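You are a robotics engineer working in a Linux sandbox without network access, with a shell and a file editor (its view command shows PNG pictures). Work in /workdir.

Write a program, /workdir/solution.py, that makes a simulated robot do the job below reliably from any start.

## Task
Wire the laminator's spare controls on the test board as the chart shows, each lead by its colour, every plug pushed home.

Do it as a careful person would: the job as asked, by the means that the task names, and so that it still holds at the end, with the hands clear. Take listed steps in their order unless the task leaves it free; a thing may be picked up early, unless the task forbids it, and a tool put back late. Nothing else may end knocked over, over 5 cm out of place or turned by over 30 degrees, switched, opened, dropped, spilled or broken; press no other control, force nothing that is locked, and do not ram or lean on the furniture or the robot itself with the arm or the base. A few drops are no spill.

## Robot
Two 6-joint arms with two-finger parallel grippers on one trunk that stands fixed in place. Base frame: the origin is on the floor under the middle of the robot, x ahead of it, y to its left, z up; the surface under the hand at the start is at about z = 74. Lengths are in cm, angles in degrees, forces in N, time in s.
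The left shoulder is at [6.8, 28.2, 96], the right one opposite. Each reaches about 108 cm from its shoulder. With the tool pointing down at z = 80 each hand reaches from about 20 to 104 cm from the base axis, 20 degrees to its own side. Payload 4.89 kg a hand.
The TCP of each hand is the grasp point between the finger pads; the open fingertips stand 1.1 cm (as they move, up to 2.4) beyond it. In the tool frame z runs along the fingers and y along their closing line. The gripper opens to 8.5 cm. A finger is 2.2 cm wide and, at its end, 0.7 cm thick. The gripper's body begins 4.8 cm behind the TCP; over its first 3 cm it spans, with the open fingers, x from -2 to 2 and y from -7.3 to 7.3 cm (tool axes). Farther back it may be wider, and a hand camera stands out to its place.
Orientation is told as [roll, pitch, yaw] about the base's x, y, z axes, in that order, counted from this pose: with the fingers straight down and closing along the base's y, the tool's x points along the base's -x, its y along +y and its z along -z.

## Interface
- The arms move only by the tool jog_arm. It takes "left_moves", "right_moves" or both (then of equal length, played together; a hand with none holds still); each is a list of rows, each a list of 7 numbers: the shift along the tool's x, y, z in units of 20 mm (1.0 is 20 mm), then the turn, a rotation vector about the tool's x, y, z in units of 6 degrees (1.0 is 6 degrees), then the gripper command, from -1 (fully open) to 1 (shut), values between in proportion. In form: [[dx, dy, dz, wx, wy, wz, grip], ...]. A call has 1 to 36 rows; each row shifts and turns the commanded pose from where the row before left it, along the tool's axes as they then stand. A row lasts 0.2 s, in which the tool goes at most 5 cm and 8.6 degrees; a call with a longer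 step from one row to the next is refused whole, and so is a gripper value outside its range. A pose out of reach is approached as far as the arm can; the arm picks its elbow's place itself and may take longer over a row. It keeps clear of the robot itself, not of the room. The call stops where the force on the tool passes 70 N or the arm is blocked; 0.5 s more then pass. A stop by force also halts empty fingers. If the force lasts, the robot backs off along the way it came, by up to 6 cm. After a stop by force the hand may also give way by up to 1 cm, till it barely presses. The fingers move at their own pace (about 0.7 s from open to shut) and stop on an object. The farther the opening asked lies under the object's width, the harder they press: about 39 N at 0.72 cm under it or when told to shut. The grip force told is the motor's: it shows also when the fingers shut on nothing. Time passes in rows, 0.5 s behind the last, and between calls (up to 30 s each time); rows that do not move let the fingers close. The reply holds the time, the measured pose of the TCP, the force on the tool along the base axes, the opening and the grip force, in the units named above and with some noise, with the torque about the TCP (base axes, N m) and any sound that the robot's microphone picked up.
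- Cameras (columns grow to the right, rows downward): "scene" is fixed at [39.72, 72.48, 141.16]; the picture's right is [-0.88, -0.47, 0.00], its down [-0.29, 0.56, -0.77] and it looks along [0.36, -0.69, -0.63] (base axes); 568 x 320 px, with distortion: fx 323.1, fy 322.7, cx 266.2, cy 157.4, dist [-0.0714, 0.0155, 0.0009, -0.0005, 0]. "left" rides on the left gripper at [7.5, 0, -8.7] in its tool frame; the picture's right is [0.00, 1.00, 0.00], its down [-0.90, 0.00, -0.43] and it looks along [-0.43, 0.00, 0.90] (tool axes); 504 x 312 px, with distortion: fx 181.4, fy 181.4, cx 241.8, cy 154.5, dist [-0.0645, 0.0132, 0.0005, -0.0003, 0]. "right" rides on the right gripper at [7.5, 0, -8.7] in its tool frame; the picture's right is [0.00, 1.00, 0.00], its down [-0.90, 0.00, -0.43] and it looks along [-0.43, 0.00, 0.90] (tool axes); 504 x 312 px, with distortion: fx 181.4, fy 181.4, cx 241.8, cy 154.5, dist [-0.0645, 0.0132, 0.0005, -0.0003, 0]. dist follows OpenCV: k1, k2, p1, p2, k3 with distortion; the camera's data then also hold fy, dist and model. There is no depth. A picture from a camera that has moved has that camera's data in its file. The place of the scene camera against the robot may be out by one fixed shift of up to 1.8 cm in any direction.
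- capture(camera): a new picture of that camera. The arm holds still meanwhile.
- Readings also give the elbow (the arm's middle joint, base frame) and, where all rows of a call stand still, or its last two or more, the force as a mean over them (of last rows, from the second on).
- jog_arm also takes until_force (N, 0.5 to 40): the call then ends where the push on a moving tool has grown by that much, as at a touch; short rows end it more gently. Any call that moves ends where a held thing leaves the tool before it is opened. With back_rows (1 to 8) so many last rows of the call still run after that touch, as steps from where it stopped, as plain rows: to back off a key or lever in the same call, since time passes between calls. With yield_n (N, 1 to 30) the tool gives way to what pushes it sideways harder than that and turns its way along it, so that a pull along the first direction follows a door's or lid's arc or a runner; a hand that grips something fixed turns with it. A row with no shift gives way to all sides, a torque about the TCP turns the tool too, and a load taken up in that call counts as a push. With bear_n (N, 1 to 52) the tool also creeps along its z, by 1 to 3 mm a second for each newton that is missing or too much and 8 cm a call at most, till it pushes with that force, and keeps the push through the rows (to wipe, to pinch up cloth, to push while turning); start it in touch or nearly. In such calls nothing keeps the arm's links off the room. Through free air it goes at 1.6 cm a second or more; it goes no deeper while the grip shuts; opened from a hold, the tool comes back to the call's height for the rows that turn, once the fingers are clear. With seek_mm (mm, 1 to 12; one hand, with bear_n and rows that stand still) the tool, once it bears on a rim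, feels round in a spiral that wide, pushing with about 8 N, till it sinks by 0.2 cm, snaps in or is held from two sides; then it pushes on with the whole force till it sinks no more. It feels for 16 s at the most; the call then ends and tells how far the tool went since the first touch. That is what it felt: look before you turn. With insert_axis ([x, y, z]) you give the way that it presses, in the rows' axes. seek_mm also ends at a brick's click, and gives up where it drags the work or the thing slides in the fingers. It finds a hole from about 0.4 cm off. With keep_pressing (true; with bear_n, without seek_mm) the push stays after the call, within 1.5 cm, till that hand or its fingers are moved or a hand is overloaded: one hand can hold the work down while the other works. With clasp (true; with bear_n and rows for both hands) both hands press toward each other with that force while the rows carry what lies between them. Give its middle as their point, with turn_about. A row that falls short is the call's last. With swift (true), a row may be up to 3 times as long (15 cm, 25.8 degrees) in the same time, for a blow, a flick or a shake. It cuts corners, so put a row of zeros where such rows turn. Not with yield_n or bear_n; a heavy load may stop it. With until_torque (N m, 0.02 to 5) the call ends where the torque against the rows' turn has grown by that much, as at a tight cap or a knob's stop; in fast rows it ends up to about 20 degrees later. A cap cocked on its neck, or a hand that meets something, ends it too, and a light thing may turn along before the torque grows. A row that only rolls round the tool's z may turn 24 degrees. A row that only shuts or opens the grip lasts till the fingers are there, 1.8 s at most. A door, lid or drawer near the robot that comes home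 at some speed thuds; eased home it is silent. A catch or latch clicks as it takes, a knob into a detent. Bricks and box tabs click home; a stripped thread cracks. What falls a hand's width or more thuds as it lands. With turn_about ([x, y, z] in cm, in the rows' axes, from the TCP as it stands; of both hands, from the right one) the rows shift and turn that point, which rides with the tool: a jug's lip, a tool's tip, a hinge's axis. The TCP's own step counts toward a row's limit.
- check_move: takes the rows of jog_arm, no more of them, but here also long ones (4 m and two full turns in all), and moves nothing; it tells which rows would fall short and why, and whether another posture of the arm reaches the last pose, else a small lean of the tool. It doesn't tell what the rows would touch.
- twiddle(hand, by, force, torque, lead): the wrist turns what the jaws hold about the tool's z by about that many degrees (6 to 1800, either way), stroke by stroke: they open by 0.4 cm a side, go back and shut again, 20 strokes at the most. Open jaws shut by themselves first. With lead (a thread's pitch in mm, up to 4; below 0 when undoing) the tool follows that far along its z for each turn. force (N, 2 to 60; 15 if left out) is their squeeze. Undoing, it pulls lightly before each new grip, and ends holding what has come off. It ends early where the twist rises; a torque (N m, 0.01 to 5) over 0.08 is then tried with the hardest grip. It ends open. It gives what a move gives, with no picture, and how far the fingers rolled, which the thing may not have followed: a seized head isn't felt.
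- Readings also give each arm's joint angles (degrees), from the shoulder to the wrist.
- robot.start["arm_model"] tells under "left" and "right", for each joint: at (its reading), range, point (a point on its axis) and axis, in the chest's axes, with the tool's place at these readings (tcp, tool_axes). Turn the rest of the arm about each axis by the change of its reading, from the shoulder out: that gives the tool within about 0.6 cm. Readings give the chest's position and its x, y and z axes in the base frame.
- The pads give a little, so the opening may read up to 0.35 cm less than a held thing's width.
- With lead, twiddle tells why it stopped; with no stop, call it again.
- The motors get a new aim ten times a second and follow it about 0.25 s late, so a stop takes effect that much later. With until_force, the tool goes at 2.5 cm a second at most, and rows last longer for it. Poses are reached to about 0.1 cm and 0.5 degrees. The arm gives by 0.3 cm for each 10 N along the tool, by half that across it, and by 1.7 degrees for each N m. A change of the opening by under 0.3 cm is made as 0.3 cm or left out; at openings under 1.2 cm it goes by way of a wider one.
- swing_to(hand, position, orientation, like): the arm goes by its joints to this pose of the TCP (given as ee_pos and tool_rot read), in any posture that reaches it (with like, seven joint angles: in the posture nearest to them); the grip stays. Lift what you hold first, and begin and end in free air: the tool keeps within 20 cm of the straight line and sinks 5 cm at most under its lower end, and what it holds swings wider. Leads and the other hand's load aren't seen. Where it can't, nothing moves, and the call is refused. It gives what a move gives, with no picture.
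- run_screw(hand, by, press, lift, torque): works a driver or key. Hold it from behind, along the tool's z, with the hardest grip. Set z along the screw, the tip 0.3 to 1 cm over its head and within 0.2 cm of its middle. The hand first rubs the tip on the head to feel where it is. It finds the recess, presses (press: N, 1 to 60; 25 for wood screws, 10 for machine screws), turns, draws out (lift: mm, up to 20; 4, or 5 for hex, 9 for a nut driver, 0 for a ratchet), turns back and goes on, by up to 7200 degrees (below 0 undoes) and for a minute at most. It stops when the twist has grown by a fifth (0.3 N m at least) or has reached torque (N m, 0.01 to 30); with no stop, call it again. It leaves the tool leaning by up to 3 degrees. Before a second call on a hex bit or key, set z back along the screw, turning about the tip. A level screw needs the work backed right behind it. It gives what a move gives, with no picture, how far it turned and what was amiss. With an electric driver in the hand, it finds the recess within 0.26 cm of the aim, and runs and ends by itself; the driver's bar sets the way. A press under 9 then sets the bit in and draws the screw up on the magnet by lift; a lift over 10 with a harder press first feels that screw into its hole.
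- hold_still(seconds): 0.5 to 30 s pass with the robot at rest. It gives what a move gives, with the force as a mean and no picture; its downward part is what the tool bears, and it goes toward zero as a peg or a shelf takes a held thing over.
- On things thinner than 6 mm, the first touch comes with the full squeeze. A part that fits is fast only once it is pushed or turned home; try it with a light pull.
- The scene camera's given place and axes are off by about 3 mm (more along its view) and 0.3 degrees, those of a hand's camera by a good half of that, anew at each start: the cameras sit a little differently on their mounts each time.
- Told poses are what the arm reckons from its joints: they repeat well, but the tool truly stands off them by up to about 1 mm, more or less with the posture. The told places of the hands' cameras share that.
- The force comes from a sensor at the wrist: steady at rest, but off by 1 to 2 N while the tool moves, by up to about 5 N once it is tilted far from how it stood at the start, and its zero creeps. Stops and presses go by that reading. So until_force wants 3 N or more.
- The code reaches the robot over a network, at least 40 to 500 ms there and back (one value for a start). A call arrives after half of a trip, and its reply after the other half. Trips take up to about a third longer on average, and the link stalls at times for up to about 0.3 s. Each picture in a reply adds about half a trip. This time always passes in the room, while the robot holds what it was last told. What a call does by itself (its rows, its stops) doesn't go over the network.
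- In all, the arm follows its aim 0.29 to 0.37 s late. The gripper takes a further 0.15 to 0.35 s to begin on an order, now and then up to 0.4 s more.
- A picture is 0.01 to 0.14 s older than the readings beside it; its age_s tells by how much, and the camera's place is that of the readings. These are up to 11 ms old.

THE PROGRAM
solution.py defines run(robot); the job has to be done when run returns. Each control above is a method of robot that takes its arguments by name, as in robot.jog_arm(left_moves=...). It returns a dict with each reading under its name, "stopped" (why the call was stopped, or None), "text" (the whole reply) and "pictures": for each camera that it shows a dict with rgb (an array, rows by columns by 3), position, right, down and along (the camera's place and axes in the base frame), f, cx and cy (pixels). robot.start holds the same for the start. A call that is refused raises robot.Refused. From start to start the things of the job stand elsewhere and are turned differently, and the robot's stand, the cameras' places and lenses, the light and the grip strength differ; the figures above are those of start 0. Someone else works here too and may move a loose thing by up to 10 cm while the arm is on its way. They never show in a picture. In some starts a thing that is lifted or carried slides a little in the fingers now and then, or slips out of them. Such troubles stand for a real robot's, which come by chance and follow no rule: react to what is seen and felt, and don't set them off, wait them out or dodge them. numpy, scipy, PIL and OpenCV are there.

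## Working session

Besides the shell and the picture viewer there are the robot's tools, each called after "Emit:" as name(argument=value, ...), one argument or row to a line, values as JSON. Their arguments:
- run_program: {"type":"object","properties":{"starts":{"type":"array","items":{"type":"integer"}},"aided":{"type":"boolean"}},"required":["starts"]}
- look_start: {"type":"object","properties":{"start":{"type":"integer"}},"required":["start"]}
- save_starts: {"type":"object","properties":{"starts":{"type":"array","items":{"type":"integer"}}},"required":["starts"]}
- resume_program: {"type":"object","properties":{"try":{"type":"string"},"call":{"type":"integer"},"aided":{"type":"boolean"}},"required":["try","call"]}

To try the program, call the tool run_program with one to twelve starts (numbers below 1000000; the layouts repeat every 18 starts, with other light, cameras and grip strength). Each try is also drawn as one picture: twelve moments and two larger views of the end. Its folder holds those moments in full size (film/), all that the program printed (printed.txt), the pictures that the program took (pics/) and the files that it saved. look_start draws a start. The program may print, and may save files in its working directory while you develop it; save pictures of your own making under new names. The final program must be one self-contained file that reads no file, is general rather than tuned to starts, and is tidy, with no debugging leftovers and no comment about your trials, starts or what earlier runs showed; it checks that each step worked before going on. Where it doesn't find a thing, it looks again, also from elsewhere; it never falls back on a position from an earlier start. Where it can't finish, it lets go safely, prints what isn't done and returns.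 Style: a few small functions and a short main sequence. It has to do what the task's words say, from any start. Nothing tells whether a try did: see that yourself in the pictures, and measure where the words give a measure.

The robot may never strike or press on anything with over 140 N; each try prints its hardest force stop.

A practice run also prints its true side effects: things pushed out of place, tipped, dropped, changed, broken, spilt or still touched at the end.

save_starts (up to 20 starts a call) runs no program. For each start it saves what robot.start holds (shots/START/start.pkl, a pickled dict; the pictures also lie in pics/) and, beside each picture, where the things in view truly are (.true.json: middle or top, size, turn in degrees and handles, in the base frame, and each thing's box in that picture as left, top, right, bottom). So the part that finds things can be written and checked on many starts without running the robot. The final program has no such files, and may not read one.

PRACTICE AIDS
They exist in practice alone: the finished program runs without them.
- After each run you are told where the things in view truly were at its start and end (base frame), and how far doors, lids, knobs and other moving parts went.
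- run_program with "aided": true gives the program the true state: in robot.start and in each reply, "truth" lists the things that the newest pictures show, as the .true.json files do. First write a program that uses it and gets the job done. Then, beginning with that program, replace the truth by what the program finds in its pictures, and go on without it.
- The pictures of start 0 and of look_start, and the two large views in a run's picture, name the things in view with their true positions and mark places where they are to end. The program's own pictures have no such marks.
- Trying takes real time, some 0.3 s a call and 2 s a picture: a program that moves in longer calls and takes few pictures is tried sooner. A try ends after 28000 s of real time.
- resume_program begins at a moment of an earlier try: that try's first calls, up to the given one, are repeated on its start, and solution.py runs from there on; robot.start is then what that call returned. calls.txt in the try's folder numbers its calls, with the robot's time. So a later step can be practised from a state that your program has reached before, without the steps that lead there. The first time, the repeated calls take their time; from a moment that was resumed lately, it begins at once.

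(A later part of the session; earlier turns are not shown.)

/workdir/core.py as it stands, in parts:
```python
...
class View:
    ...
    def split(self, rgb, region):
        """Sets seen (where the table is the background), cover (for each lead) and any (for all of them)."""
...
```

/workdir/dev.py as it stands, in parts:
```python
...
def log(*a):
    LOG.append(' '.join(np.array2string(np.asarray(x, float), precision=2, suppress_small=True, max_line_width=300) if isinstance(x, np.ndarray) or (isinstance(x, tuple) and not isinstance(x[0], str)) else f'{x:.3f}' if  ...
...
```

Emit:
run_program(
  starts=[0,1,2,3,4,5,6,7,10,12],
)

```text
start 0: the program ran to its end; ended at 1151 s after 711 calls; force stops 0; side effects: none; picture: runs/008_start0/film.png
truly, at the start (base frame, cm): blue lead middle [69.6, 33.0, 74.3]; blue plug middle [80.1, 30.6, 74.7], turned -118.0 degrees; blue plug middle [77.5, 25.7, 74.7], turned -118.0 degrees; purple lead middle [64.0, 43.4, 74.3]; purple plug middle [74.6, 43.5, 74.7], turned -104.0 degrees; purple plug middle [73.2, 38.0, 74.7], turned -104.0 degrees; red lead middle [67.4, 5.9, 74.3]; red plug middle [77.6, 8.2, 74.7], turned -93.0 degrees; red plug middle [77.3, 2.6, 74.7], turned -93.0 degrees; orange lead middle [71.5, 13.1, 74.3]; orange plug middle [81.1, 17.3, 74.7], turned -82.0 degrees; orange plug middle [81.9, 11.7, 74.7], turned -82.0 degrees; white lead middle [64.6, -9.2, 74.4]; white plug middle [74.7, -11.4, 74.7], turned -116.0 degrees; white plug middle [72.5, -16.5, 74.7], turned -120.0 degrees; yellow lead middle [65.6, -4.0, 74.4]
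truly, at the end (base frame, cm): blue lead middle [76.9, 36.3, 76.3]; blue plug middle [85.9, 35.3, 78.0], turned -90.0 degrees; blue plug middle [85.8, 41.6, 78.0], turned -90.0 degrees; purple lead middle [76.6, 27.4, 76.3]; purple plug middle [85.9, 30.5, 78.0], turned -90.0 degrees; purple plug middle [85.8, 19.3, 78.0], turned -91.0 degrees; red lead middle [78.2, 16.6, 76.2]; red plug middle [82.8, 22.0, 74.7], turned -48.0 degrees; red plug middle [85.5, 25.6, 78.0], turned -86.0 degrees; orange lead middle [76.8, 4.9, 77.5]; orange plug middle [85.6, -3.0, 78.0], turned -91.0 degrees; orange plug middle [85.6, 8.2, 78.0], turned 87.0 degrees; white lead middle [77.2, -7.7, 76.7]; white plug middle [85.6, 3.3, 78.0], turned -89.0 degrees; white plug middle [85.6, -19.0, 78.0], turned -90.0 degrees; yellow lead middle [76.4, -15.9, 76.1]
CAP
fails 2 probes 13 grasps 14 pulls 17

start 1: the program ran to its end; ended at 1150 s after 658 calls; force stops 0; side effects: none; picture: runs/008_start1/film.png
truly, at the start (base frame, cm): blue lead middle [70.4, 29.6, 74.3]; blue plug middle [81.0, 33.0, 74.7], turned -97.0 degrees; blue plug middle [80.3, 27.4, 74.7], turned -97.0 degrees; purple lead middle [61.9, 33.4, 74.3]; purple plug middle [70.8, 39.4, 74.7], turned -71.0 degrees; purple plug middle [72.6, 34.1, 74.7], turned -71.0 degrees; red lead middle [68.6, 7.0, 74.3]; red plug middle [78.6, 10.3, 74.7], turned -87.0 degrees; red plug middle [78.9, 4.7, 74.7], turned -87.0 degrees; orange lead middle [71.7, 15.8, 74.3]; orange plug middle [81.4, 19.5, 74.7], turned -84.0 degrees; orange plug middle [82.0, 14.0, 74.7], turned -84.0 degrees; white lead middle [72.5, -9.8, 74.3]; white plug middle [82.5, -13.5, 74.7], turned -124.0 degrees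; white plug middle [79.1, -17.9, 74.7], turned -126.0 degrees; yellow lead middle [70.4, -0.3, 74.6]
truly, at the end (base frame, cm): blue lead middle [75.9, 36.8, 76.1]; blue plug middle [85.9, 41.7, 78.0], turned -90.0 degrees; blue plug middle [85.9, 35.3, 78.0], turned -90.0 degrees; purple lead middle [76.8, 24.7, 76.9]; purple plug middle [85.8, 19.3, 78.0], turned -91.0 degrees; purple plug middle [85.9, 30.5, 78.0], turned -90.0 degrees; red lead middle [76.0, 19.8, 76.1]; red plug middle [85.6, 25.7, 78.0], turned -90.0 degrees; red plug middle [85.6, 13.0, 78.0], turned -90.0 degrees; orange lead middle [78.4, -2.0, 76.9]; orange plug middle [85.6, 8.1, 78.0], turned -88.0 degrees; orange plug middle [85.6, -3.0, 78.0], turned -90.0 degrees; white lead middle [77.7, -7.7, 76.4]; white plug middle [85.6, -19.0, 78.0], turned 92.0 degrees; white plug middle [85.6, 3.3, 78.0], turned -89.0 degrees; yellow lead middle [77.3, -13.6, 76.4]
CAP
fails 4 probes 14 grasps 18 pulls 7

start 2: the program ran to its end; ended at 1069 s after 608 calls; force stops 0; side effects: none; picture: runs/008_start2/film.png
truly, at the start (base frame, cm): blue lead middle [65.2, 34.8, 74.5]; blue plug middle [75.3, 31.1, 74.7], turned -121.0 degrees; blue plug middle [72.3, 26.7, 74.7], turned -126.0 degrees; purple lead middle [71.9, 39.0, 74.3]; purple plug middle [82.3, 41.7, 74.7], turned -91.0 degrees; purple plug middle [82.2, 36.1, 74.7], turned -92.0 degrees; red lead middle [66.5, 7.7, 74.3]; red plug middle [76.7, 10.1, 74.7], turned -93.0 degrees; red plug middle [76.5, 4.5, 74.7], turned -93.0 degrees; orange lead middle [67.0, 16.8, 74.3]; orange plug middle [76.4, 21.4, 74.7], turned -79.0 degrees; orange plug middle [77.5, 15.9, 74.7], turned -79.0 degrees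; white lead middle [62.9, -9.0, 74.3]; white plug middle [72.6, -4.0, 74.7], turned -77.0 degrees; white plug middle [73.3, -10.9, 74.7], turned -84.0 degrees; yellow lead middle [70.5, -3.6, 74.3]
truly, at the end (base frame, cm): blue lead middle [75.7, 38.6, 76.1]; blue plug middle [85.9, 41.7, 78.0], turned -90.0 degrees; blue plug middle [85.9, 35.3, 78.0], turned -90.0 degrees; purple lead middle [75.9, 24.9, 76.1]; purple plug middle [85.9, 30.5, 78.0], turned -90.0 degrees; purple plug middle [85.9, 19.3, 78.0], turned -90.0 degrees; red lead middle [76.0, 19.4, 76.1]; red plug middle [85.6, 25.7, 78.0], turned -90.0 degrees; red plug middle [85.6, 13.0, 78.0], turned -90.0 degrees; orange lead middle [75.9, 2.6, 76.0]; orange plug middle [85.6, 8.1, 78.0], turned -90.0 degrees; orange plug middle [85.6, -3.0, 77.9], turned -90.0 degrees; white lead middle [77.3, -7.7, 76.6]; white plug middle [85.6, 3.3, 78.0], turned -90.0 degrees; white plug middle [85.6, -19.0, 78.0], turned -90.0 degrees; yellow lead middle [76.4, -15.9, 76.0]
fails 0 probes 16 grasps 16 pulls 7

start 3: the program ran to its end; ended at 1003 s after 588 calls; force stops 0; side effects: none; picture: runs/008_start3/film.png
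truly, at the start (base frame, cm): blue lead middle [71.1, 30.9, 74.3]; blue plug middle [81.8, 31.4, 74.7], turned -102.0 degrees; blue plug middle [80.6, 25.9, 74.7], turned -102.0 degrees; purple lead middle [67.3, 41.7, 74.3]; purple plug middle [77.0, 46.2, 74.7], turned -81.0 degrees; purple plug middle [77.9, 40.7, 74.7], turned -81.0 degrees; red lead middle [67.7, 7.6, 74.3]; red plug middle [77.9, 9.9, 74.7], turned -94.0 degrees; red plug middle [77.6, 4.3, 74.7], turned -94.0 degrees; orange lead middle [71.6, 14.9, 74.3]; orange plug middle [80.8, 19.9, 74.7], turned -77.0 degrees; orange plug middle [82.1, 14.5, 74.7], turned -77.0 degrees; white lead middle [72.0, -16.8, 74.3]; white plug middle [82.2, -13.9, 74.7], turned -89.0 degrees; white plug middle [82.2, -19.5, 74.7], turned -89.0 degrees; yellow lead middle [71.5, -7.6, 74.3]
truly, at the end (base frame, cm): blue lead middle [77.5, 35.2, 76.5]; blue plug middle [85.9, 35.3, 78.0], turned -90.0 degrees; blue plug middle [85.9, 41.7, 78.0], turned -90.0 degrees; purple lead middle [76.0, 25.8, 76.1]; purple plug middle [85.9, 30.5, 78.0], turned -90.0 degrees; purple plug middle [85.8, 19.3, 78.0], turned -91.0 degrees; red lead middle [76.0, 19.4, 76.1]; red plug middle [85.6, 25.7, 77.9], turned -90.0 degrees; red plug middle [85.6, 13.0, 78.0], turned -90.0 degrees; orange lead middle [75.9, 2.5, 76.0]; orange plug middle [85.6, 8.1, 78.0], turned -90.0 degrees; orange plug middle [85.6, -3.0, 78.0], turned -90.0 degrees; white lead middle [77.3, -7.9, 76.6]; white plug middle [85.6, 3.3, 78.0], turned -90.0 degrees; white plug middle [85.6, -19.0, 78.0], turned -90.0 degrees; yellow lead middle [76.4, -15.7, 76.0]
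fails 0 probes 16 grasps 16 pulls 5

start 4: the program ran to its end; ended at 930 s after 559 calls; force stops 0; side effects: none; picture: runs/008_start4/film.png
truly, at the start (base frame, cm): blue lead middle [63.8, 30.4, 74.3]; blue plug middle [74.4, 32.5, 74.7], turned -93.0 degrees; blue plug middle [74.1, 27.0, 74.7], turned -93.0 degrees; purple lead middle [67.3, 44.5, 74.3]; purple plug middle [77.7, 46.7, 74.7], turned -93.0 degrees; purple plug middle [77.4, 41.1, 74.7], turned -93.0 degrees; red lead middle [70.4, 2.9, 74.3]; red plug middle [80.0, 7.3, 74.7], turned -81.0 degrees; red plug middle [80.8, 1.7, 74.7], turned -81.0 degrees; orange lead middle [70.2, 15.3, 74.3]; orange plug middle [79.2, 20.6, 74.7], turned -75.0 degrees; orange plug middle [80.7, 15.2, 74.7], turned -75.0 degrees; white lead middle [65.7, -11.8, 74.4]; white plug middle [75.9, -12.5, 74.7], turned -110.0 degrees; white plug middle [74.7, -17.7, 74.7], turned -108.0 degrees; yellow lead middle [68.7, -6.1, 74.4]
truly, at the end (base frame, cm): blue lead middle [75.9, 36.9, 76.2]; blue plug middle [85.9, 41.7, 78.0], turned -90.0 degrees; blue plug middle [85.9, 35.3, 78.0], turned -90.0 degrees; purple lead middle [76.6, 27.4, 76.6]; purple plug middle [85.8, 30.5, 78.0], turned -90.0 degrees; purple plug middle [85.8, 19.4, 78.0], turned -91.0 degrees; red lead middle [76.4, 17.4, 76.1]; red plug middle [79.4, 22.1, 74.7], turned -42.0 degrees; red plug middle [85.6, 25.6, 78.0], turned -89.0 degrees; orange lead middle [76.8, 5.7, 76.8]; orange plug middle [85.6, 8.2, 78.0], turned -92.0 degrees; orange plug middle [85.6, -3.0, 78.0], turned -91.0 degrees; white lead middle [77.3, -7.7, 76.4]; white plug middle [85.6, 3.3, 78.0], turned -89.0 degrees; white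 plug middle [85.6, -19.0, 78.0], turned -90.0 degrees; yellow lead middle [76.4, -15.9, 76.1]
Not done: no red plug in power unit A.
fails 1 probes 15 grasps 16 pulls 1

start 5: the program ran to its end; ended at 887 s after 564 calls; force stops 0; side effects: none; picture: runs/008_start5/film.png
truly, at the start (base frame, cm): blue lead middle [67.9, 28.0, 74.3]; blue plug middle [77.8, 32.0, 74.7], turned -81.0 degrees; blue plug middle [78.6, 27.3, 74.7], turned -82.0 degrees; purple lead middle [70.0, 41.5, 74.3]; purple plug middle [79.9, 45.6, 74.7], turned -82.0 degrees; purple plug middle [80.6, 40.1, 74.7], turned -82.0 degrees; red lead middle [69.9, 5.7, 74.3]; red plug middle [79.8, 9.2, 74.7], turned -86.0 degrees; red plug middle [80.2, 3.6, 74.7], turned -86.0 degrees; orange lead middle [72.1, 21.1, 74.3]; orange plug middle [82.6, 19.8, 74.7], turned -112.0 degrees; orange plug middle [80.3, 14.6, 74.7], turned -112.0 degrees; white lead middle [71.4, -17.0, 74.3]; white plug middle [81.1, -12.1, 74.7], turned -75.0 degrees; white plug middle [81.7, -17.7, 74.7], turned -80.0 degrees; yellow lead middle [64.2, -2.3, 74.3]
truly, at the end (base frame, cm): blue lead middle [77.4, 35.2, 76.4]; blue plug middle [85.9, 35.3, 78.0], turned -90.0 degrees; blue plug middle [85.9, 41.6, 78.0], turned -89.0 degrees; purple lead middle [76.1, 25.9, 76.0]; purple plug middle [85.9, 30.5, 78.0], turned -90.0 degrees; purple plug middle [85.9, 19.3, 78.0], turned -90.0 degrees; red lead middle [79.1, 15.8, 76.9]; red plug middle [85.6, 13.0, 78.0], turned -91.0 degrees; red plug middle [85.6, 25.6, 78.0], turned -87.0 degrees; orange lead middle [76.8, 5.5, 76.4]; orange plug middle [85.6, 8.2, 78.0], turned -92.0 degrees; orange plug middle [85.6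, -3.0, 78.0], turned -91.0 degrees; white lead middle [77.3, -8.0, 76.6]; white plug middle [85.6, 3.3, 78.0], turned -89.0 degrees; white plug middle [85.6, -19.0, 78.0], turned -90.0 degrees; yellow lead middle [76.4, -15.7, 76.0]
fails 0 probes 16 grasps 16 pulls 5

start 6: the program ran to its end; ended at 1043 s after 705 calls; force stops 0; side effects: none; picture: runs/008_start6/film.png
truly, at the start (base frame, cm): blue lead middle [69.8, 24.5, 74.5]; blue plug middle [78.8, 30.6, 74.7], turned -68.0 degrees; blue plug middle [80.4, 25.3, 74.7], turned -72.0 degrees; purple lead middle [69.9, 43.3, 74.3]; purple plug middle [80.5, 42.2, 74.7], turned -111.0 degrees; purple plug middle [78.5, 37.0, 74.7], turned -111.0 degrees; red lead middle [70.6, 12.1, 74.3]; red plug middle [81.0, 10.6, 74.7], turned -114.0 degrees; red plug middle [78.7, 5.5, 74.7], turned -115.0 degrees; orange lead middle [72.2, 19.2, 74.3]; orange plug middle [82.5, 20.3, 74.7], turned -98.0 degrees; orange plug middle [81.8, 15.2, 74.7], turned -96.0 degrees; white lead middle [64.3, -15.9, 74.4]; white plug middle [73.5, -10.6, 74.7], turned -75.0 degrees; white plug middle [74.9, -16.0, 74.7], turned -77.0 degrees; yellow lead middle [71.4, -6.7, 74.3]
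truly, at the end (base frame, cm): blue lead middle [78.3, 35.3, 77.0]; blue plug middle [85.9, 35.3, 78.0], turned -91.0 degrees; blue plug middle [85.8, 41.6, 78.0], turned -89.0 degrees; purple lead middle [76.0, 25.4, 76.0]; purple plug middle [85.9, 30.5, 78.0], turned -90.0 degrees; purple plug middle [85.9, 19.3, 78.0], turned -90.0 degrees; red lead middle [76.0, 19.4, 76.3]; red plug middle [85.6, 25.7, 78.0], turned -90.0 degrees; red plug middle [85.6, 13.0, 78.0], turned -90.0 degrees; orange lead middle [76.0, 2.6, 75.7]; orange plug middle [85.6, 8.1, 77.9], turned -90.0 degrees; orange plug middle [85.6, -3.0, 78.0], turned -90.0 degrees; white lead middle [78.5, -10.5, 77.1]; white plug middle [85.6, 3.2, 78.0], turned -86.0 degrees; white plug middle [85.6, -19.0, 77.9], turned -90.0 degrees; yellow lead middle [77.1, -13.6, 77.5]
Not done: no black plug in heater power.
Not done: no black plug in relay load.
fails 3 probes 15 grasps 17 pulls 6

start 7: the program ran to its end; ended at 1058 s after 612 calls; force stops 0; side effects: none; picture: runs/008_start7/film.png
truly, at the start (base frame, cm): blue lead middle [63.0, 26.4, 74.3]; blue plug middle [72.9, 30.5, 74.7], turned -83.0 degrees; blue plug middle [73.6, 24.9, 74.7], turned -83.0 degrees; purple lead middle [62.9, 42.1, 74.3]; purple plug middle [73.6, 43.0, 74.7], turned -101.0 degrees; purple plug middle [72.6, 37.5, 74.7], turned -101.0 degrees; red lead middle [69.4, 9.1, 74.3]; red plug middle [80.0, 10.3, 74.7], turned -98.0 degrees; red plug middle [78.9, 4.8, 74.7], turned -100.0 degrees; orange lead middle [70.8, 17.0, 74.3]; orange plug middle [80.4, 21.0, 74.7], turned -82.0 degrees; orange plug middle [81.3, 15.5, 74.7], turned -83.0 degrees; white lead middle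 [70.5, -20.9, 74.3]; white plug middle [79.1, -14.6, 74.7], turned -69.0 degrees; white plug middle [80.9, -19.9, 74.7], turned -69.0 degrees; yellow lead middle [70.7, -5.9, 74.3]
truly, at the end (base frame, cm): blue lead middle [76.7, 36.9, 76.2]; blue plug middle [85.9, 35.3, 78.0], turned -90.0 degrees; blue plug middle [85.9, 41.7, 78.0], turned -90.0 degrees; purple lead middle [76.9, 28.1, 76.6]; purple plug middle [85.8, 30.5, 78.0], turned -90.0 degrees; purple plug middle [85.8, 19.3, 78.0], turned -90.0 degrees; red lead middle [75.9, 19.6, 76.4]; red plug middle [85.6, 25.7, 78.0], turned -90.0 degrees; red plug middle [85.6, 13.0, 78.0], turned -90.0 degrees; orange lead middle [75.9, 2.5, 76.1]; orange plug middle [85.6, 8.1, 78.0], turned -90.0 degrees; orange plug middle [85.6, -3.0, 78.0], turned -90.0 degrees; white lead middle [77.2, -8.0, 76.7]; white plug middle [85.6, 3.3, 78.0], turned -89.0 degrees; white plug middle [85.6, -19.0, 78.0], turned -91.0 degrees; yellow lead middle [79.2, -19.7, 77.0]
fails 1 probes 16 grasps 17 pulls 5

start 10: the program ran to its end; ended at 1159 s after 592 calls; force stops 0; side effects: none; picture: runs/008_start10/film.png
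truly, at the start (base frame, cm): blue lead middle [70.0, 31.5, 74.3]; blue plug middle [80.6, 33.0, 74.7], turned -97.0 degrees; blue plug middle [79.9, 27.5, 74.7], turned -97.0 degrees; purple lead middle [61.4, 38.0, 74.2]; purple plug middle [71.0, 42.8, 74.7], turned -78.0 degrees; purple plug middle [72.1, 37.4, 74.7], turned -78.0 degrees; red lead middle [66.5, 4.8, 74.6]; red plug middle [74.6, 9.9, 74.8], turned 132.0 degrees; red plug middle [76.6, 5.8, 74.7], turned 90.0 degrees; orange lead middle [68.3, 15.5, 74.3]; orange plug middle [77.8, 19.9, 74.7], turned -81.0 degrees; orange plug middle [78.7, 14.3, 74.7], turned -81.0 degrees; white lead middle [59.8, -17.8, 74.1]; white plug middle [68.2, -11.5, 74.7], turned -69.0 degrees; white plug middle [70.3, -16.7, 74.7], turned -69.0 degrees; yellow lead middle [69.9, -3.6, 74.3]
truly, at the end (base frame, cm): blue lead middle [75.9, 37.1, 76.2]; blue plug middle [85.9, 41.7, 78.0], turned -90.0 degrees; blue plug middle [85.9, 35.3, 78.0], turned -90.0 degrees; purple lead middle [76.8, 27.6, 76.7]; purple plug middle [85.8, 30.5, 78.0], turned -90.0 degrees; purple plug middle [85.9, 19.3, 78.0], turned -90.0 degrees; red lead middle [77.1, 19.0, 77.2]; red plug middle [85.6, 25.7, 78.0], turned 90.0 degrees; red plug middle [85.6, 13.0, 78.0], turned 90.0 degrees; orange lead middle [75.9, 2.5, 76.1]; orange plug middle [85.5, 8.1, 78.0], turned -90.0 degrees; orange plug middle [85.6, -3.0, 78.0], turned -91.0 degrees; white lead middle [77.9, -8.0, 77.7]; white plug middle [85.6, -18.9, 78.0], turned -91.0 degrees; white plug middle [85.6, 3.3, 78.0], turned -89.0 degrees; yellow lead middle [78.4, -19.8, 76.9]
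CAP
fails 3 probes 13 grasps 16 pulls 6

start 12: the program ran to its end; ended at 1153 s after 713 calls; force stops 0; side effects: none; picture: runs/008_start12/film.png
truly, at the start (base frame, cm): blue lead middle [72.4, 35.3, 74.3]; blue plug middle [82.4, 31.3, 74.7], turned -127.0 degrees; blue plug middle [79.0, 26.8, 74.7], turned -127.0 degrees; purple lead middle [63.4, 38.9, 74.3]; purple plug middle [74.0, 40.4, 74.7], turned -98.0 degrees; purple plug middle [73.3, 35.0, 74.7], turned -96.0 degrees; red lead middle [70.1, 8.2, 74.6]; red plug middle [80.5, 9.7, 74.7], turned -94.0 degrees; red plug middle [79.9, 4.2, 74.7], turned -100.0 degrees; orange lead middle [69.9, 11.5, 74.3]; orange plug middle [77.3, 18.7, 74.7], turned -61.0 degrees; orange plug middle [80.2, 14.0, 74.7], turned -62.0 degrees; white lead middle [64.9, -18.9, 74.3]; white plug middle [73.6, -12.9, 74.7], turned -71.0 degrees; white plug middle [75.4, -18.1, 74.7], turned -71.0 degrees; yellow lead middle [69.9, 1.6, 74.5]
truly, at the end (base frame, cm): blue lead middle [78.3, 34.2, 76.8]; blue plug middle [85.9, 35.3, 78.0], turned -90.0 degrees; blue plug middle [85.8, 41.7, 78.0], turned -90.0 degrees; purple lead middle [77.6, 29.0, 77.5]; purple plug middle [85.8, 30.5, 78.0], turned -90.0 degrees; purple plug middle [85.8, 19.3, 78.0], turned -90.0 degrees; red lead middle [67.8, -11.6, 74.4]; red plug middle [67.8, -1.3, 74.7], turned -180.0 degrees; red plug middle [76.8, -7.2, 74.7], turned 137.0 degrees; orange lead middle [78.1, -1.4, 76.4]; orange plug middle [85.6, 8.1, 78.0], turned -89.0 degrees; orange plug middle [85.6, -3.0, 78.0], turned -90.0 degrees; white lead middle [73.0, -1.0, 76.4]; white plug middle [72.0, -13.9, 74.7], turned -171.0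 degrees; white plug middle [85.6, 3.4, 78.0], turned -90.0 degrees; yellow lead middle [76.7, -14.7, 76.2]
CAP
fails 5 probes 13 grasps 16 pulls 18
```

```bash
cd /workdir && cat > tmp/brief.py <<'E'
import sys,re
def nums(l): return [float(x) for x in re.findall(r'-?\d+\.?\d*(?:e-?\d+)?',l)]
for run in sys.argv[1:]:
    print('=====',run)
    line='';probes=[];pic=0;checks=[]
    def flush():
        global line,probes
        if probes: line+=' P%d'%len(probes)+('('+probes[-1]+')'); probes=[]
    for l in open(f'/workdir/runs/{run}/log.txt'):
        l=re.sub(r'\s+',' ',l.rstrip('\n')[:400]) if l.startswith(' ') else l.rstrip('\n')
        l=l.replace('[ ','[').replace(' ]',']')
        if l.startswith(' pic'): pic=int(l.split()[1]); continue
        if l.startswith((' cand','board',' cord')): continue
        if l.startswith('check'): checks.append(l.split()[-1][1:4]); continue
        if l.startswith(' stop'):
            if 'changed by as much' not in l: flush(); line+=' STOP<'+l.split('): ')[-1][:38]+'>'
            elif not probes: line+=' s'
            continue
        if l.startswith(' probe'): probes.append(','.join(l.split()[1:3])+' d%.2f'%nums(l)[2]); continue
        if l.startswith(' push'):
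            flush(); line+=' push'+l.split()[1]+('!' if 'True' in l else ':'+l.split('[')[1].split()[0]); continue
        flush()
        n=nums(l)
        if not l.startswith(' '):
            print(line+(' checks '+' '.join(checks) if checks else '')); checks=[]
            line=l.split()[0][:3]+str(l.count("'")//2)+' t'+l.split()[-1].split('.')[0]+f' #{pic+1}'
        elif l.startswith(' shut'): line+=' w%.2f'%n[0]
        elif l.startswith(' down'): line+=' dz%.1f'%n[2] if abs(n[2])>0.15 else ''
        elif l.startswith(' crowd'): line+=' c['+' '.join('%.1f'%x for x in n)+']'
        elif l.startswith(' plug'): line+=' (%.0f,%.0f z%.1f y%.0f p%.0f) h%.1f'%(n[0],n[1],n[2]-74,n[3],n[4],n[-1])
        elif l.startswith(' pull '): line+=' PULL%.1f@(%.0f,%.0f y%.0f)+(%.0f,%.0f)'%(n[0],n[1],n[2],n[4],n[6],n[7])
        elif l.startswith(' pinch'): line+=' pw%.2f f%.0f'%(n[0],n[3])
        elif l.startswith(' pulled'): line+=' ->(%.0f,%.0f)'%(n[0],n[1])
        else: line+=l.replace('FAILED','FAIL')
    flush(); print(line+(' checks '+' '.join(checks) if checks else ''))
E
python tmp/brief.py 008_start0 008_start1 008_start2 008_start4
```

```text
===== 008_start0

pur2 t16 #4 c[0.7 0.0] (73,38 z0.8 y-15 p1) h0.0 w1.41 s P1(0,0 d0.96) push28!
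pur1 t66 #10 c[0.1] (75,41 z0.8 y68 p-0) h0.1 w1.37 s P1(0,0 d0.85) push28!
blu2 t111 #16 c[0.0 2.0] (77,26 z0.8 y-28 p1) h0.0 w1.41 s P1(0,0 d1.06) push28!
blu1 t156 #22 c[11.6] PULL0.3@(80,36 y-35)+(-2,2) pw0.33 f-0 ->(-2,2)
blu1 t183 #25 c[10.3] PULL0.3@(75,39 y-0)+(-3,0) pw0.33 f-0 ->(-3,0)
blu1 t207 #28 c[2.1] PULL0.4@(75,40 y8)+(-3,-0) pw0.30 f0 ->(-3,-0)
blu1 t231 #31 c[0.5] (83,43 z0.8 y14 p0) h0.7 s dz3.4 FAIL grasp
blu1 t250 #37 c[2.3] PULL0.3@(76,41 y16)+(-7,-2) pw0.33 f0 ->(-7,-2)
ora2 t274 #40 c[0.3 0.7] (81,17 z0.8 y8 p3) h0.1 w1.41 s P1(0,0 d0.41) push28!
ora1 t325 #46 c[0.0] (82,10 z0.8 y16 p2) h0.0 w1.41 s P1(0,0 d0.55) push28!
red2 t364 #52 c[1.1 2.3] (77,3 z0.8 y-3 p1) h0.7 w1.41 s P1(0,0 d0.30) push28!
red1 t414 #58 c[13.8] PULL0.9@(78,15 y33)+(-7,-4) s dz0.4
red1 t434 #61 c[10.2] PULL2.4@(80,18 y35)+(-1,3) s dz0.3 pw0.22 f1 ->(-1,3)
red1 t459 #64 c[9.1] PULL1.9@(77,16 y58)+(-5,-8) pw0.33 f0 s ->(-1,-1)
red1 t484 #67 c[10.8] PULL2.1@(78,16 y56)+(-4,-7) pw0.30 f0 s ->(-0,-1)
red1 t510 #70 c[10.0] PULL2.0@(78,16 y57)+(-4,-7) pw0.30 f1 s ->(-0,-0) checks .04 .04 .06 .05 .07 .20
blu1 t550 #79 c[0.0] (78,45 z0.8 y34 p0) h0.0 w1.37 s P1(0,0 d1.03) push28!
red2 t593 #85 c[9.8] PULL1.3@(78,16 y59)+(-4,-7) pw0.30 f0 s ->(-0,-0)
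red2 t618 #88 c[10.4] PULL1.6@(77,15 y60)+(-4,-8) pw0.30 f1 s ->(-0,-0)
red2 t643 #91 c[11.3] PULL1.5@(78,16 y60)+(-4,-7) pw0.30 f1 s ->(-0,-0)
red2 t669 #94 c[11.3] PULL1.6@(78,16 y59)+(-4,-7) pw0.30 f1 s ->(-0,-0)
red2 t694 #97 c[10.9] PULL1.5@(78,16 y60)+(-4,-7) pw0.30 f1 s ->(-0,-0)
red2 t721 #100 c[11.1] PULL1.6@(78,16 y61)+(-4,-7) pw0.30 f1 s ->(-0,-0) checks .04 .04 .04 .07 .05 .08
yel2 t772 #113 c[0.0 0.0] (76,-7 z0.7 y-2 p1) h0.0 w1.41 P1(0,0 d1.05) push28!
yel1 t823 #119 c[0.1] (76,-2 z0.7 y60 p1) h0.1 w1.41 s P1(0,0 d0.84) push28!
whi2 t866 #125 c[0.1 2.2] (76,-14 z1.2 y-52 p-9) h0.1 w1.41 s P1(0,0 d0.26) push28!
whi1 t912 #131 c[1.9] PULL0.4@(69,-12 y-70)+(-2,6) pw0.33 f-0 ->(-2,6)
whi1 t939 #134 c[0.1] (69,-12 z0.9 y-79 p1) h0.2 w1.41 P1(0,0 d0.58) push28!
bla2 t988 #140 c[0.0 1.8] (79,-29 z0.6 y-10 p-2) h0.0 w1.41 P1(0,0 d0.64) push28!
bla1 t1034 #146 c[1.2] (80,-24 z0.5 y40 p-3) h2.4
bla1 t1047 #152 c[3.1] PULL1.4@(72,-31 y41)+(-2,-1) pw0.33 f0 ->(-2,-1)
bla1 t1073 #155 c[0.0] (79,-25 z0.6 y43 p-2) h0.1 w1.41 s P1(0,0 d0.51) push28!
gre2 t1113 #161 c[9.6 0.4] (71,-37 z0.7 y-6 p-1) h0.4 s dz0.2 w1.41 s FAIL thermostat probe
gre2 t1138 #167 c[9.1 0.0]
===== 008_start1

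pur2 t17 #4 c[0.0 0.4] (71,39 z0.8 y18 p1) h0.0 w1.40 s P1(0,0 d1.07) push28!
pur1 t70 #10 c[0.2] (72,34 z0.9 y90 p-1) h0.9 s w1.40 s P1(0,0 d0.68) push28!
blu2 t119 #16 c[0.2 1.0] (80,33 z0.8 y5 p1) h0.0 w1.40 P1(0,0 d1.10) push28!
blu1 t166 #22 c[0.9] (81,28 z0.8 y-43 p1) h1.4
blu1 t179 #28 c[3.0] PULL0.2@(76,32 y-27)+(-4,2) pw0.27 f1 ->(-4,2)
blu1 t207 #31 c[0.1] (77,30 z0.8 y-59 p1) h1.0 w1.40 s P1(0,0 d1.06) push28!
ora2 t254 #37 c[4.6 1.1] (82,14 z0.9 y5 p3) h0.0 w1.40 s P1(0,0 d0.49) push28!
ora1 t303 #43 c[0.1] (81,18 z0.8 y49 p3) h0.3 w1.35 s P1(0,0 d0.29) push28!
red2 t349 #49 c[0.0 0.4] (79,10 z0.9 y3 p1) h0.0 w1.40 s P1(0,0 d0.57) push28!
red1 t399 #55 c[1.5] (79,6 z0.8 y-56 p1) h2.3
red1 t413 #61 c[3.4] PULL0.3@(76,10 y-59)+(-2,3) pw0.32 f0 ->(-2,3)
red1 t442 #64 c[0.1] (77,9 z0.8 y-58 p2) h0.5 w1.40 s P1(0,0 d0.43) push28! checks .05 .06 .04 .03 .07 .05 .05 .04
yel2 t523 #82 c[0.0 3.0] (80,1 z0.9 y18 p5) h0.0 w1.40 s P1(0,0 d0.72) push28!
yel1 t576 #88 c[12.2] PULL6.8@(80,-16 y35)+(-2,5) s dz0.3 pw0.49 f2 s ->(-0,1)
yel1 t607 #91 c[9.3] PULL7.9@(80,-16 y46)+(-1,3) s dz0.3 pw0.43 f2 s ->(-0,1)
yel1 t633 #94 c[9.1] PULL1.9@(75,-13 y-76)+(-3,12) pw0.24 f-0 s ->(-1,4)
yel1 t661 #97 c[0.4] (74,-8 z1.1 y78 p-17) h0.5 w1.40 s FAIL thermostat switch s s s
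yel1 t702 #103 c[1.4] (75,-7 z0.8 y41 p-5) h1.4
whi2 t715 #109 c[9.0 2.0] PULL0.2@(75,-16 y-37)+(-3,2) pw0.32 f-1 ->(-3,2)
whi2 t742 #112 c[0.5 9.0] (78,-20 z0.9 y-45 p0) h0.2 w1.40 s P1(0,0 d0.34) push28!
whi1 t792 #118 c[9.4] PULL1.3@(72,-6 y-32)+(-2,1) pw0.32 f-1 ->(-2,1)
whi1 t818 #121 c[0.0] (83,-13 z0.9 y-38 p-1) h0.0 w1.35 s P1(0,0 d0.56) push28!
bla2 t864 #127 c[0.0 0.0] (74,-29 z0.6 y-1 p-1) h0.0 w1.40 s P1(0,0 d0.60) push28!
bla1 t912 #133 c[0.1] (75,-23 z0.6 y59 p-3) h0.1 w1.40 s P1(0,0 d0.49) push28!
gre2 t958 #139 c[0.1 0.1] (76,-38 z0.6 y-26 p2) h0.1 w1.40 s FAIL thermostat probe
gre2 t1004 #145 c[0.1 0.0] (78,-26 z2.2 y11 p16) h0.1 w1.40 s FAIL thermostat probe s s
gre2 t1043 #151 c[0.0 0.0] (76,-26 z1.2 y12 p1) h0.3 w1.40 s FAIL thermostat probe s s
gre2 t1085 #157 c[0.1 2.2] (74,-42 z0.6 y-45 p1) h0.0 w1.40 s P1(0,0 d0.93) push28!
gre1 t1137 #163 c[0.4]
===== 008_start2

pur2 t17 #4 c[1.7 1.5] (82,36 z0.8 y-2 p2) h0.0 w1.40 s P1(0,0 d0.91) push28!
pur1 t68 #10 c[0.0] (82,40 z0.8 y42 p0) h0.0 w1.40 s P1(0,0 d1.10) push28!
blu2 t112 #16 c[0.6 2.5] (75,31 z0.8 y-33 p1) h0.8 w1.40 s P1(0,0 d0.88) push28!
blu1 t158 #22 c[2.4] PULL0.3@(69,30 y-58)+(-2,3) pw0.31 f-1 ->(-2,3)
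blu1 t186 #25 c[0.6] (69,28 z0.8 y-81 p1) h1.5
blu1 t202 #31 c[2.6] PULL0.3@(69,33 y-81)+(-0,2) pw0.31 f1 ->(-0,2)
blu1 t231 #34 c[0.1] (69,30 z0.7 y-83 p1) h0.1 w1.36 s P1(0,0 d0.95) push28!
ora2 t283 #40 c[0.0] (77,16 z0.7 y11 p3) h0.0 w1.40 s P1(0,0 d0.24) push28!
ora1 t333 #46 c[0.4] (76,19 z0.7 y63 p-0) h1.8
ora1 t346 #52 c[2.3] PULL0.3@(74,14 y64)+(-1,-2) pw0.25 f1 ->(-1,-2)
ora1 t375 #55 c[0.1] (76,17 z0.7 y65 p-3) h0.1 w1.36 s P1(0,0 d0.46) push28!
red2 t422 #61 c[0.0 0.6] (77,10 z0.8 y-2 p1) h0.0 w1.40 s P1(0,0 d0.26) push28!
red1 t470 #67 c[2.1] PULL0.3@(75,10 y-65)+(-2,4) pw0.31 f1 ->(-2,4)
red1 t497 #70 c[0.1] (75,9 z0.8 y-66 p2) h0.2 w1.36 s P1(0,0 d0.38) push28! checks .04 .04 .03 .03 .06 .07 .04 .04
yel2 t575 #88 c[0.0 3.2] (80,-7 z0.8 y-0 p2) h0.0 w1.40 s P1(0,0 d0.76) push28!
yel1 t627 #94 c[2.2] PULL0.7@(70,-15 y81)+(-1,-4) pw0.25 f0 ->(-1,-4)
yel1 t654 #97 c[0.1] (79,-5 z0.7 y55 p2) h0.1 w1.40 s P1(0,0 d0.76) push28!
whi2 t700 #103 c[0.1 1.5] (75,-14 z1.0 y-31 p-7) h0.0 w1.40 s P1(0,0 d0.50) push28!
whi1 t748 #109 c[1.9] PULL0.4@(69,-13 y-72)+(-2,7) pw0.31 f-0 ->(-2,7)
whi1 t776 #112 c[0.1] (69,-12 z0.9 y-82 p0) h0.1 w1.36 s P1(0,0 d0.34) push28!
bla2 t827 #118 c[0.0 2.2] (72,-27 z0.7 y-11 p-1) h0.0 w1.40 s P1(0,0 d0.35) push28!
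bla1 t875 #124 c[2.4] PULL0.9@(68,-34 y62)+(-1,-2) pw0.28 f0 ->(-1,-2)
bla1 t901 #127 c[0.1] (74,-23 z0.7 y64 p-1) h0.1 w1.36 s P1(0,0 d0.50) push28!
gre2 t949 #133 c[0.2 10.2] (79,-36 z0.8 y24 p0) h0.0 w1.40 s P1(0,0 d0.97) push28!
gre1 t1002 #139 c[0.1] (82,-36 z0.8 y-46 p-5) h0.0 w1.36 s P1(0,0 d0.89) push28! checks .08 .06 .05 .04 .09 .05 .04 .03
===== 008_start4

pur2 t16 #4 c[1.3 0.1] (77,41 z0.8 y-3 p1) h0.0 w1.40 s P1(0,0 d0.86) push28!
pur1 t71 #10 c[0.1] (77,41 z0.8 y60 p-2) h0.1 w1.36 s P1(0,0 d0.14) push28!
blu2 t116 #16 c[0.0 1.6] (74,32 z0.8 y-1 p0) h0.0 w1.40 s P1(0,0 d0.81) push28!
blu1 t163 #22 c[0.4] (75,27 z0.8 y-59 p-0) h0.5 w1.36 s P1(0,0 d0.82) push28!
ora2 t208 #28 c[0.0 3.6] (81,15 z0.8 y15 p2) h0.0 w1.40 s P1(0,0 d0.45) push28!
ora1 t258 #34 c[0.1] (79,18 z0.7 y59 p1) h0.1 w1.40 s P1(0,0 d0.64) push28!
red2 t302 #40 c[0.8 2.2] (81,2 z0.8 y9 p1) h0.0 w1.40 s P1(0,0 d0.39) push28!
red1 t354 #46 c[11.6] PULL0.4@(75,16 y12)+(-4,-1) pw0.32 f0 ->(-4,-1)
red1 t381 #49
red1 t386 #52
red1 t392 #55
red1 t398 #58 checks .05 .04 .03 .06 .06 .09 .07
red1 t418 #68
red1 t424 #71
red1 t430 #74
red1 t436 #77
red1 t443 #80
red1 t450 #83 checks .05 .03 .03 .05 .05 .09 .06
yel2 t488 #97 c[0.0 0.7] (78,-8 z0.7 y4 p1) h0.0 w1.36 s P1(0,0 d0.97) push28!
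yel1 t537 #103 c[0.0] (79,-4 z0.7 y45 p1) h0.0 w1.36 s P1(0,0 d0.83) push28!
whi2 t581 #109 c[0.0 0.7] (77,-13 z1.0 y-21 p-1) h0.0 w1.40 s P1(0,0 d0.21) push28!
whi1 t629 #115 c[0.1] (75,-17 z1.0 y-69 p2) h0.1 w1.40 s P1(0,0 d0.29) push28!
bla2 t675 #121 c[0.0 0.6] (77,-26 z0.6 y-21 p-1) h0.0 w1.40 s P1(0,0 d0.45) push28!
bla1 t723 #127 c[0.2] (75,-31 z0.6 y11 p0) h0.5 w1.40 s P1(0,0 d0.36) push28!
gre2 t766 #133 c[0.0 0.6] (81,-38 z0.8 y-43 p1) h0.2 w1.40 s FAIL thermostat probe s s
gre2 t814 #139 c[0.0 0.0] (79,-26 z0.8 y-2 p-3) h0.4 w1.40 s P1(0,0 d0.89) push28!
gre1 t860 #145 c[0.1] (80,-31 z0.7 y-47 p0) h0.1 w1.36 s P1(0,0 d0.87) push28! checks .05 .05 .06 .05 .07 .13 .05 .03
```

```bash
cd /workdir && python tmp/brief.py 008_start6 008_start7 008_start10 008_start12 | grep -v -E '^\w+ t[0-9]+ #[0-9]+ c\[[^]]*\] \([^)]*\) h0\.[0-9] w1\.[0-9]+( s)? P1\([^)]*\) push28!$'
```

```text
===== 008_start6

blu1 t148 #22 c[2.0] PULL0.7@(74,37 y17)+(-4,-1) pw0.27 f0 ->(-4,-1)
blu1 t172 #25 c[0.0] (81,40 z0.9 y15 p3) h0.0 w1.41 s FAIL counter feeler s
ora2 t252 #37 c[2.1 4.3] PULL0.2@(77,16 y-6)+(-3,0) pw0.32 f1 ->(-3,0)
red1 t403 #58 c[2.0] PULL0.3@(76,11 y-56)+(-2,3) pw0.32 f0 ->(-2,3)
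red1 t428 #61 c[0.1] (77,10 z0.8 y-58 p2) h0.1 w1.41 s P1(0,0 d0.24) push28! checks .04 .06 .07 .04 .05 .09 .04 .04
yel1 t543 #85 c[0.9] (81,-4 z0.8 y46 p2) h1.8
yel1 t555 #91 c[2.9] PULL0.3@(78,-8 y47)+(-1,-1) pw0.23 f0 ->(-1,-1)
yel1 t581 #94 c[0.1] (80,-5 z0.9 y47 p-2) h0.0 w1.41 s P2(0,1 d0.46) push28:0.65 push40!
whi2 t629 #100 c[0.4 1.4] (75,-16 z0.9 y14 p2) h0.2 s dz0.2 w1.41 s FAIL power unit C
whi1 t711 #112 c[1.3] (80,9 z0.8 y12 p-3) h1.2
whi1 t721 #118 c[2.7]
whi1 t728 #121 c[9.1] PULL2.6@(70,-2 y69)+(-3,-7) dz0.3 pw0.23 f4 s ->(-0,-1)
bla2 t797 #130 c[0.2] (82,-14 z0.6 y8 p-3) h0.0 w1.41 s FAIL heater power s s s
bla2 t838 #136
bla2 t843 #139 c[9.9]
bla2 t848 #142 c[0.0]
bla2 t859 #148
bla2 t865 #151
gre2 t870 #154 c[10.5 1.8] PULL0.1@(77,-41 y6)+(-3,-0) pw0.27 f0 ->(-3,-0)
gre1 t941 #163 c[0.1] (78,-34 z0.8 y-63 p1) h0.1 w1.41 s P1(0,0 d0.79) push28! checks .06 .05 .10 .05 .04 .04
bla2 t992 #175
bla2 t998 #178
bla2 t1002 #181
bla2 t1009 #184
bla2 t1014 #187
bla2 t1021 #190 checks .06 .05 .10 .05 .03 .04
===== 008_start7

blu2 t118 #16 c[1.3 0.0] (73,25 z0.8 y7 p1) h0.0 w1.40 s FAIL feeler signal
blu1 t209 #28 c[9.1] PULL0.4@(75,38 y-14)+(-3,1) pw0.31 f1 ->(-3,1)
red1 t420 #55 c[1.4] (79,6 z0.8 y-57 p1) h2.6
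red1 t433 #61 c[3.5] PULL0.3@(76,10 y-59)+(-2,3) pw0.31 f-0 ->(-2,3)
red1 t461 #64 c[0.1] (77,9 z0.8 y-60 p2) h0.4 w1.40 s P1(0,0 d0.49) push28! checks .05 .04 .05 .06 .05 .05 .04 .05
yel1 t589 #88 c[0.5] (80,-4 z0.7 y54 p2) h1.6
yel1 t603 #94 c[2.6] PULL0.3@(75,-11 y52)+(-1,-2) pw0.31 f0 ->(-1,-2)
whi1 t727 #109 c[11.2] PULL0.2@(79,-19 y-42)+(-2,2) pw0.31 f-0 ->(-2,2)
bla1 t846 #124 c[1.2] (77,-13 z1.0 y76 p-15) h1.0
bla1 t860 #130 c[3.1] PULL0.5@(72,-27 y61)+(-2,-4) pw0.31 f0 ->(-2,-4)
gre2 t937 #139 c[0.0 0.4] (79,-35 z0.7 y3 p1) h0.0 w1.40 P1(0,0 d1.27)
gre1 t988 #145 c[0.0] (82,-36 z0.9 y-44 p-1) h0.0 w1.40 s P1(0,0 d0.28) push28! checks .06 .08 .04 .06 .08 .09 .04 .05
===== 008_start10

blu1 t184 #22 c[0.6] (80,28 z0.7 y-37 p0) h0.6 s dz0.3 w1.41 s P1(0,0 d0.69) push28!
ora1 t291 #34 c[0.1] (78,18 z0.7 y62 p1) h0.1 w1.41 P1(0,0 d0.63)
red1 t394 #46 c[0.1] (76,15 z0.8 y-86 p-5) h0.1 w1.41 s P1(0,0 d0.57) push28! checks .05 .05 .04 .04 .06 .07 .06 .04
yel1 t541 #70 c[1.0] (80,-4 z0.7 y48 p2) h2.0
yel1 t556 #76 c[3.0] PULL0.7@(73,-11 y40)+(-2,-1) pw0.29 f0 ->(-1,-1)
whi2 t639 #85 c[3.7 3.8] PULL0.2@(66,-19 y20)+(-3,-1) pw0.33 f1 ->(-3,-1)
whi1 t726 #94 c[1.2] (73,-11 z0.9 y-73 p1) h4.0
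whi1 t742 #100 c[2.6] PULL0.3@(72,-6 y-76)+(-0,2) pw0.33 f0 ->(-0,2)
bla2 t829 #109 c[2.0] PULL0.6@(71,-21 y53)+(-4,-5) pw0.33 f1 ->(-4,-5)
bla2 t860 #112 c[0.5] (77,-19 z0.7 y-11 p-0) h0.5 s w1.41 s FAIL heater power s s
bla2 t909 #118 c[0.0 0.1] (78,-28 z0.7 y-47 p-7) h0.0 w1.36 s FAIL heater power s s s
bla2 t956 #124 c[0.0 2.0] (79,-22 z0.6 y-8 p-4) h0.0 w1.41 s FAIL heater power s s s
bla2 t1003 #130 c[1.3] (83,-26 z1.0 y3 p-23) h1.3
bla2 t1017 #136 c[3.2] PULL5.5@(79,-27 y49)+(0,-3) s dz1.3
gre1 t1100 #145 c[1.2] (72,-30 z0.8 y-85 p2) h1.4
gre1 t1119 #151 c[3.0] PULL0.4@(72,-25 y-90)+(0,3) pw0.33 f0 ->(0,3)
gre1 t1154 #154
===== 008_start12

blu2 t116 #16 c[2.6 0.1] (79,27 z0.8 y-37 p1) h0.1 w1.40 s FAIL feeler signal s s
blu1 t203 #28 c[9.1] PULL1.3@(73,40 y-4)+(-11,1) pw0.28 f0 s ->(-7,0)
blu1 t230 #31 c[0.0] (81,40 z0.9 y17 p-2) h0.0 w1.40 s FAIL counter feeler s s
blu1 t271 #37 c[0.7] (82,43 z0.8 y36 p1) h1.0 s dz2.8 FAIL grasp
blu1 t292 #43 c[2.9] PULL0.7@(78,40 y43)+(-1,-1) pw0.28 f-0 ->(-1,-1)
red2 t411 #58 c[2.1 2.5] PULL3.0@(67,1 y13)+(-13,-3) s dz0.3 pw0.28 f0 ->(-13,-3)
red2 t442 #61 c[9.6] PULL27.5@(65,2 y-163)+(7,2)
red2 t448 #64 c[9.8] PULL26.8@(66,2 y-161)+(6,2)
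red2 t454 #67 c[9.7] PULL20.6@(66,2 y-165)+(9,2)
red2 t460 #70 c[9.9] PULL27.4@(66,2 y-161)+(6,2)
red2 t466 #73 c[9.5] PULL27.1@(65,2 y-161)+(6,2) checks .04 .04 .11 .05 .05
blu1 t483 #81 c[0.3] (80,42 z0.8 y38 p1) h0.4 w1.40 s FAIL counter feeler s
blu1 t527 #87 c[0.8] (83,39 z0.9 y9 p0) h0.6 s dz2.8 FAIL grasp
blu1 t551 #93 c[2.9] PULL1.4@(74,32 y79)+(-2,-12) pw0.33 f-0 s ->(-1,-4)
red2 t626 #102 c[9.4] PULL27.6@(66,3 y-158)+(6,2)
red2 t631 #105 c[9.6] PULL26.1@(65,2 y-161)+(7,2)
red2 t637 #108 c[9.4] PULL27.7@(65,2 y-164)+(7,2)
red2 t643 #111 c[9.5] PULL26.5@(65,2 y-163)+(7,2)
red2 t649 #114 c[9.7] PULL26.7@(65,2 y-162)+(6,2)
red2 t656 #117 c[9.7] PULL27.9@(65,2 y-164)+(5,1) checks .04 .04 .08 .04 .04 .05
whi2 t788 #142 c[1.5 1.8] (74,-13 z0.9 y20 p-1) h1.5
whi2 t799 #148 c[3.5 1.5] PULL0.2@(71,-20 y20)+(-4,-1) pw0.33 f0 ->(-4,-1)
whi2 t826 #151 c[0.5 3.9] (73,-20 z0.9 y19 p2) h1.3
whi2 t838 #157 c[2.5 3.9] PULL0.2@(63,-22 y10)+(-2,-0) pw0.28 f0 ->(-2,-0)
whi2 t863 #160 c[0.1 2.6] (72,-21 z0.9 y13 p1) h0.2 s dz0.2 w1.40 s P1(0,0 d0.39) push28!
whi1 t916 #166 c[1.0] (72,-14 z0.8 y-72 p1) h1.4
bla1 t977 #178 c[4.2] PULL0.6@(77,-27 y40)+(-2,-2) pw0.28 f0 ->(-2,-2)
gre1 t1100 #193 c[0.0] (82,-36 z0.9 y-44 p-5) h0.0 w1.40 s P1(0,0 d0.79) push28! checks .06 .05 .03
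```

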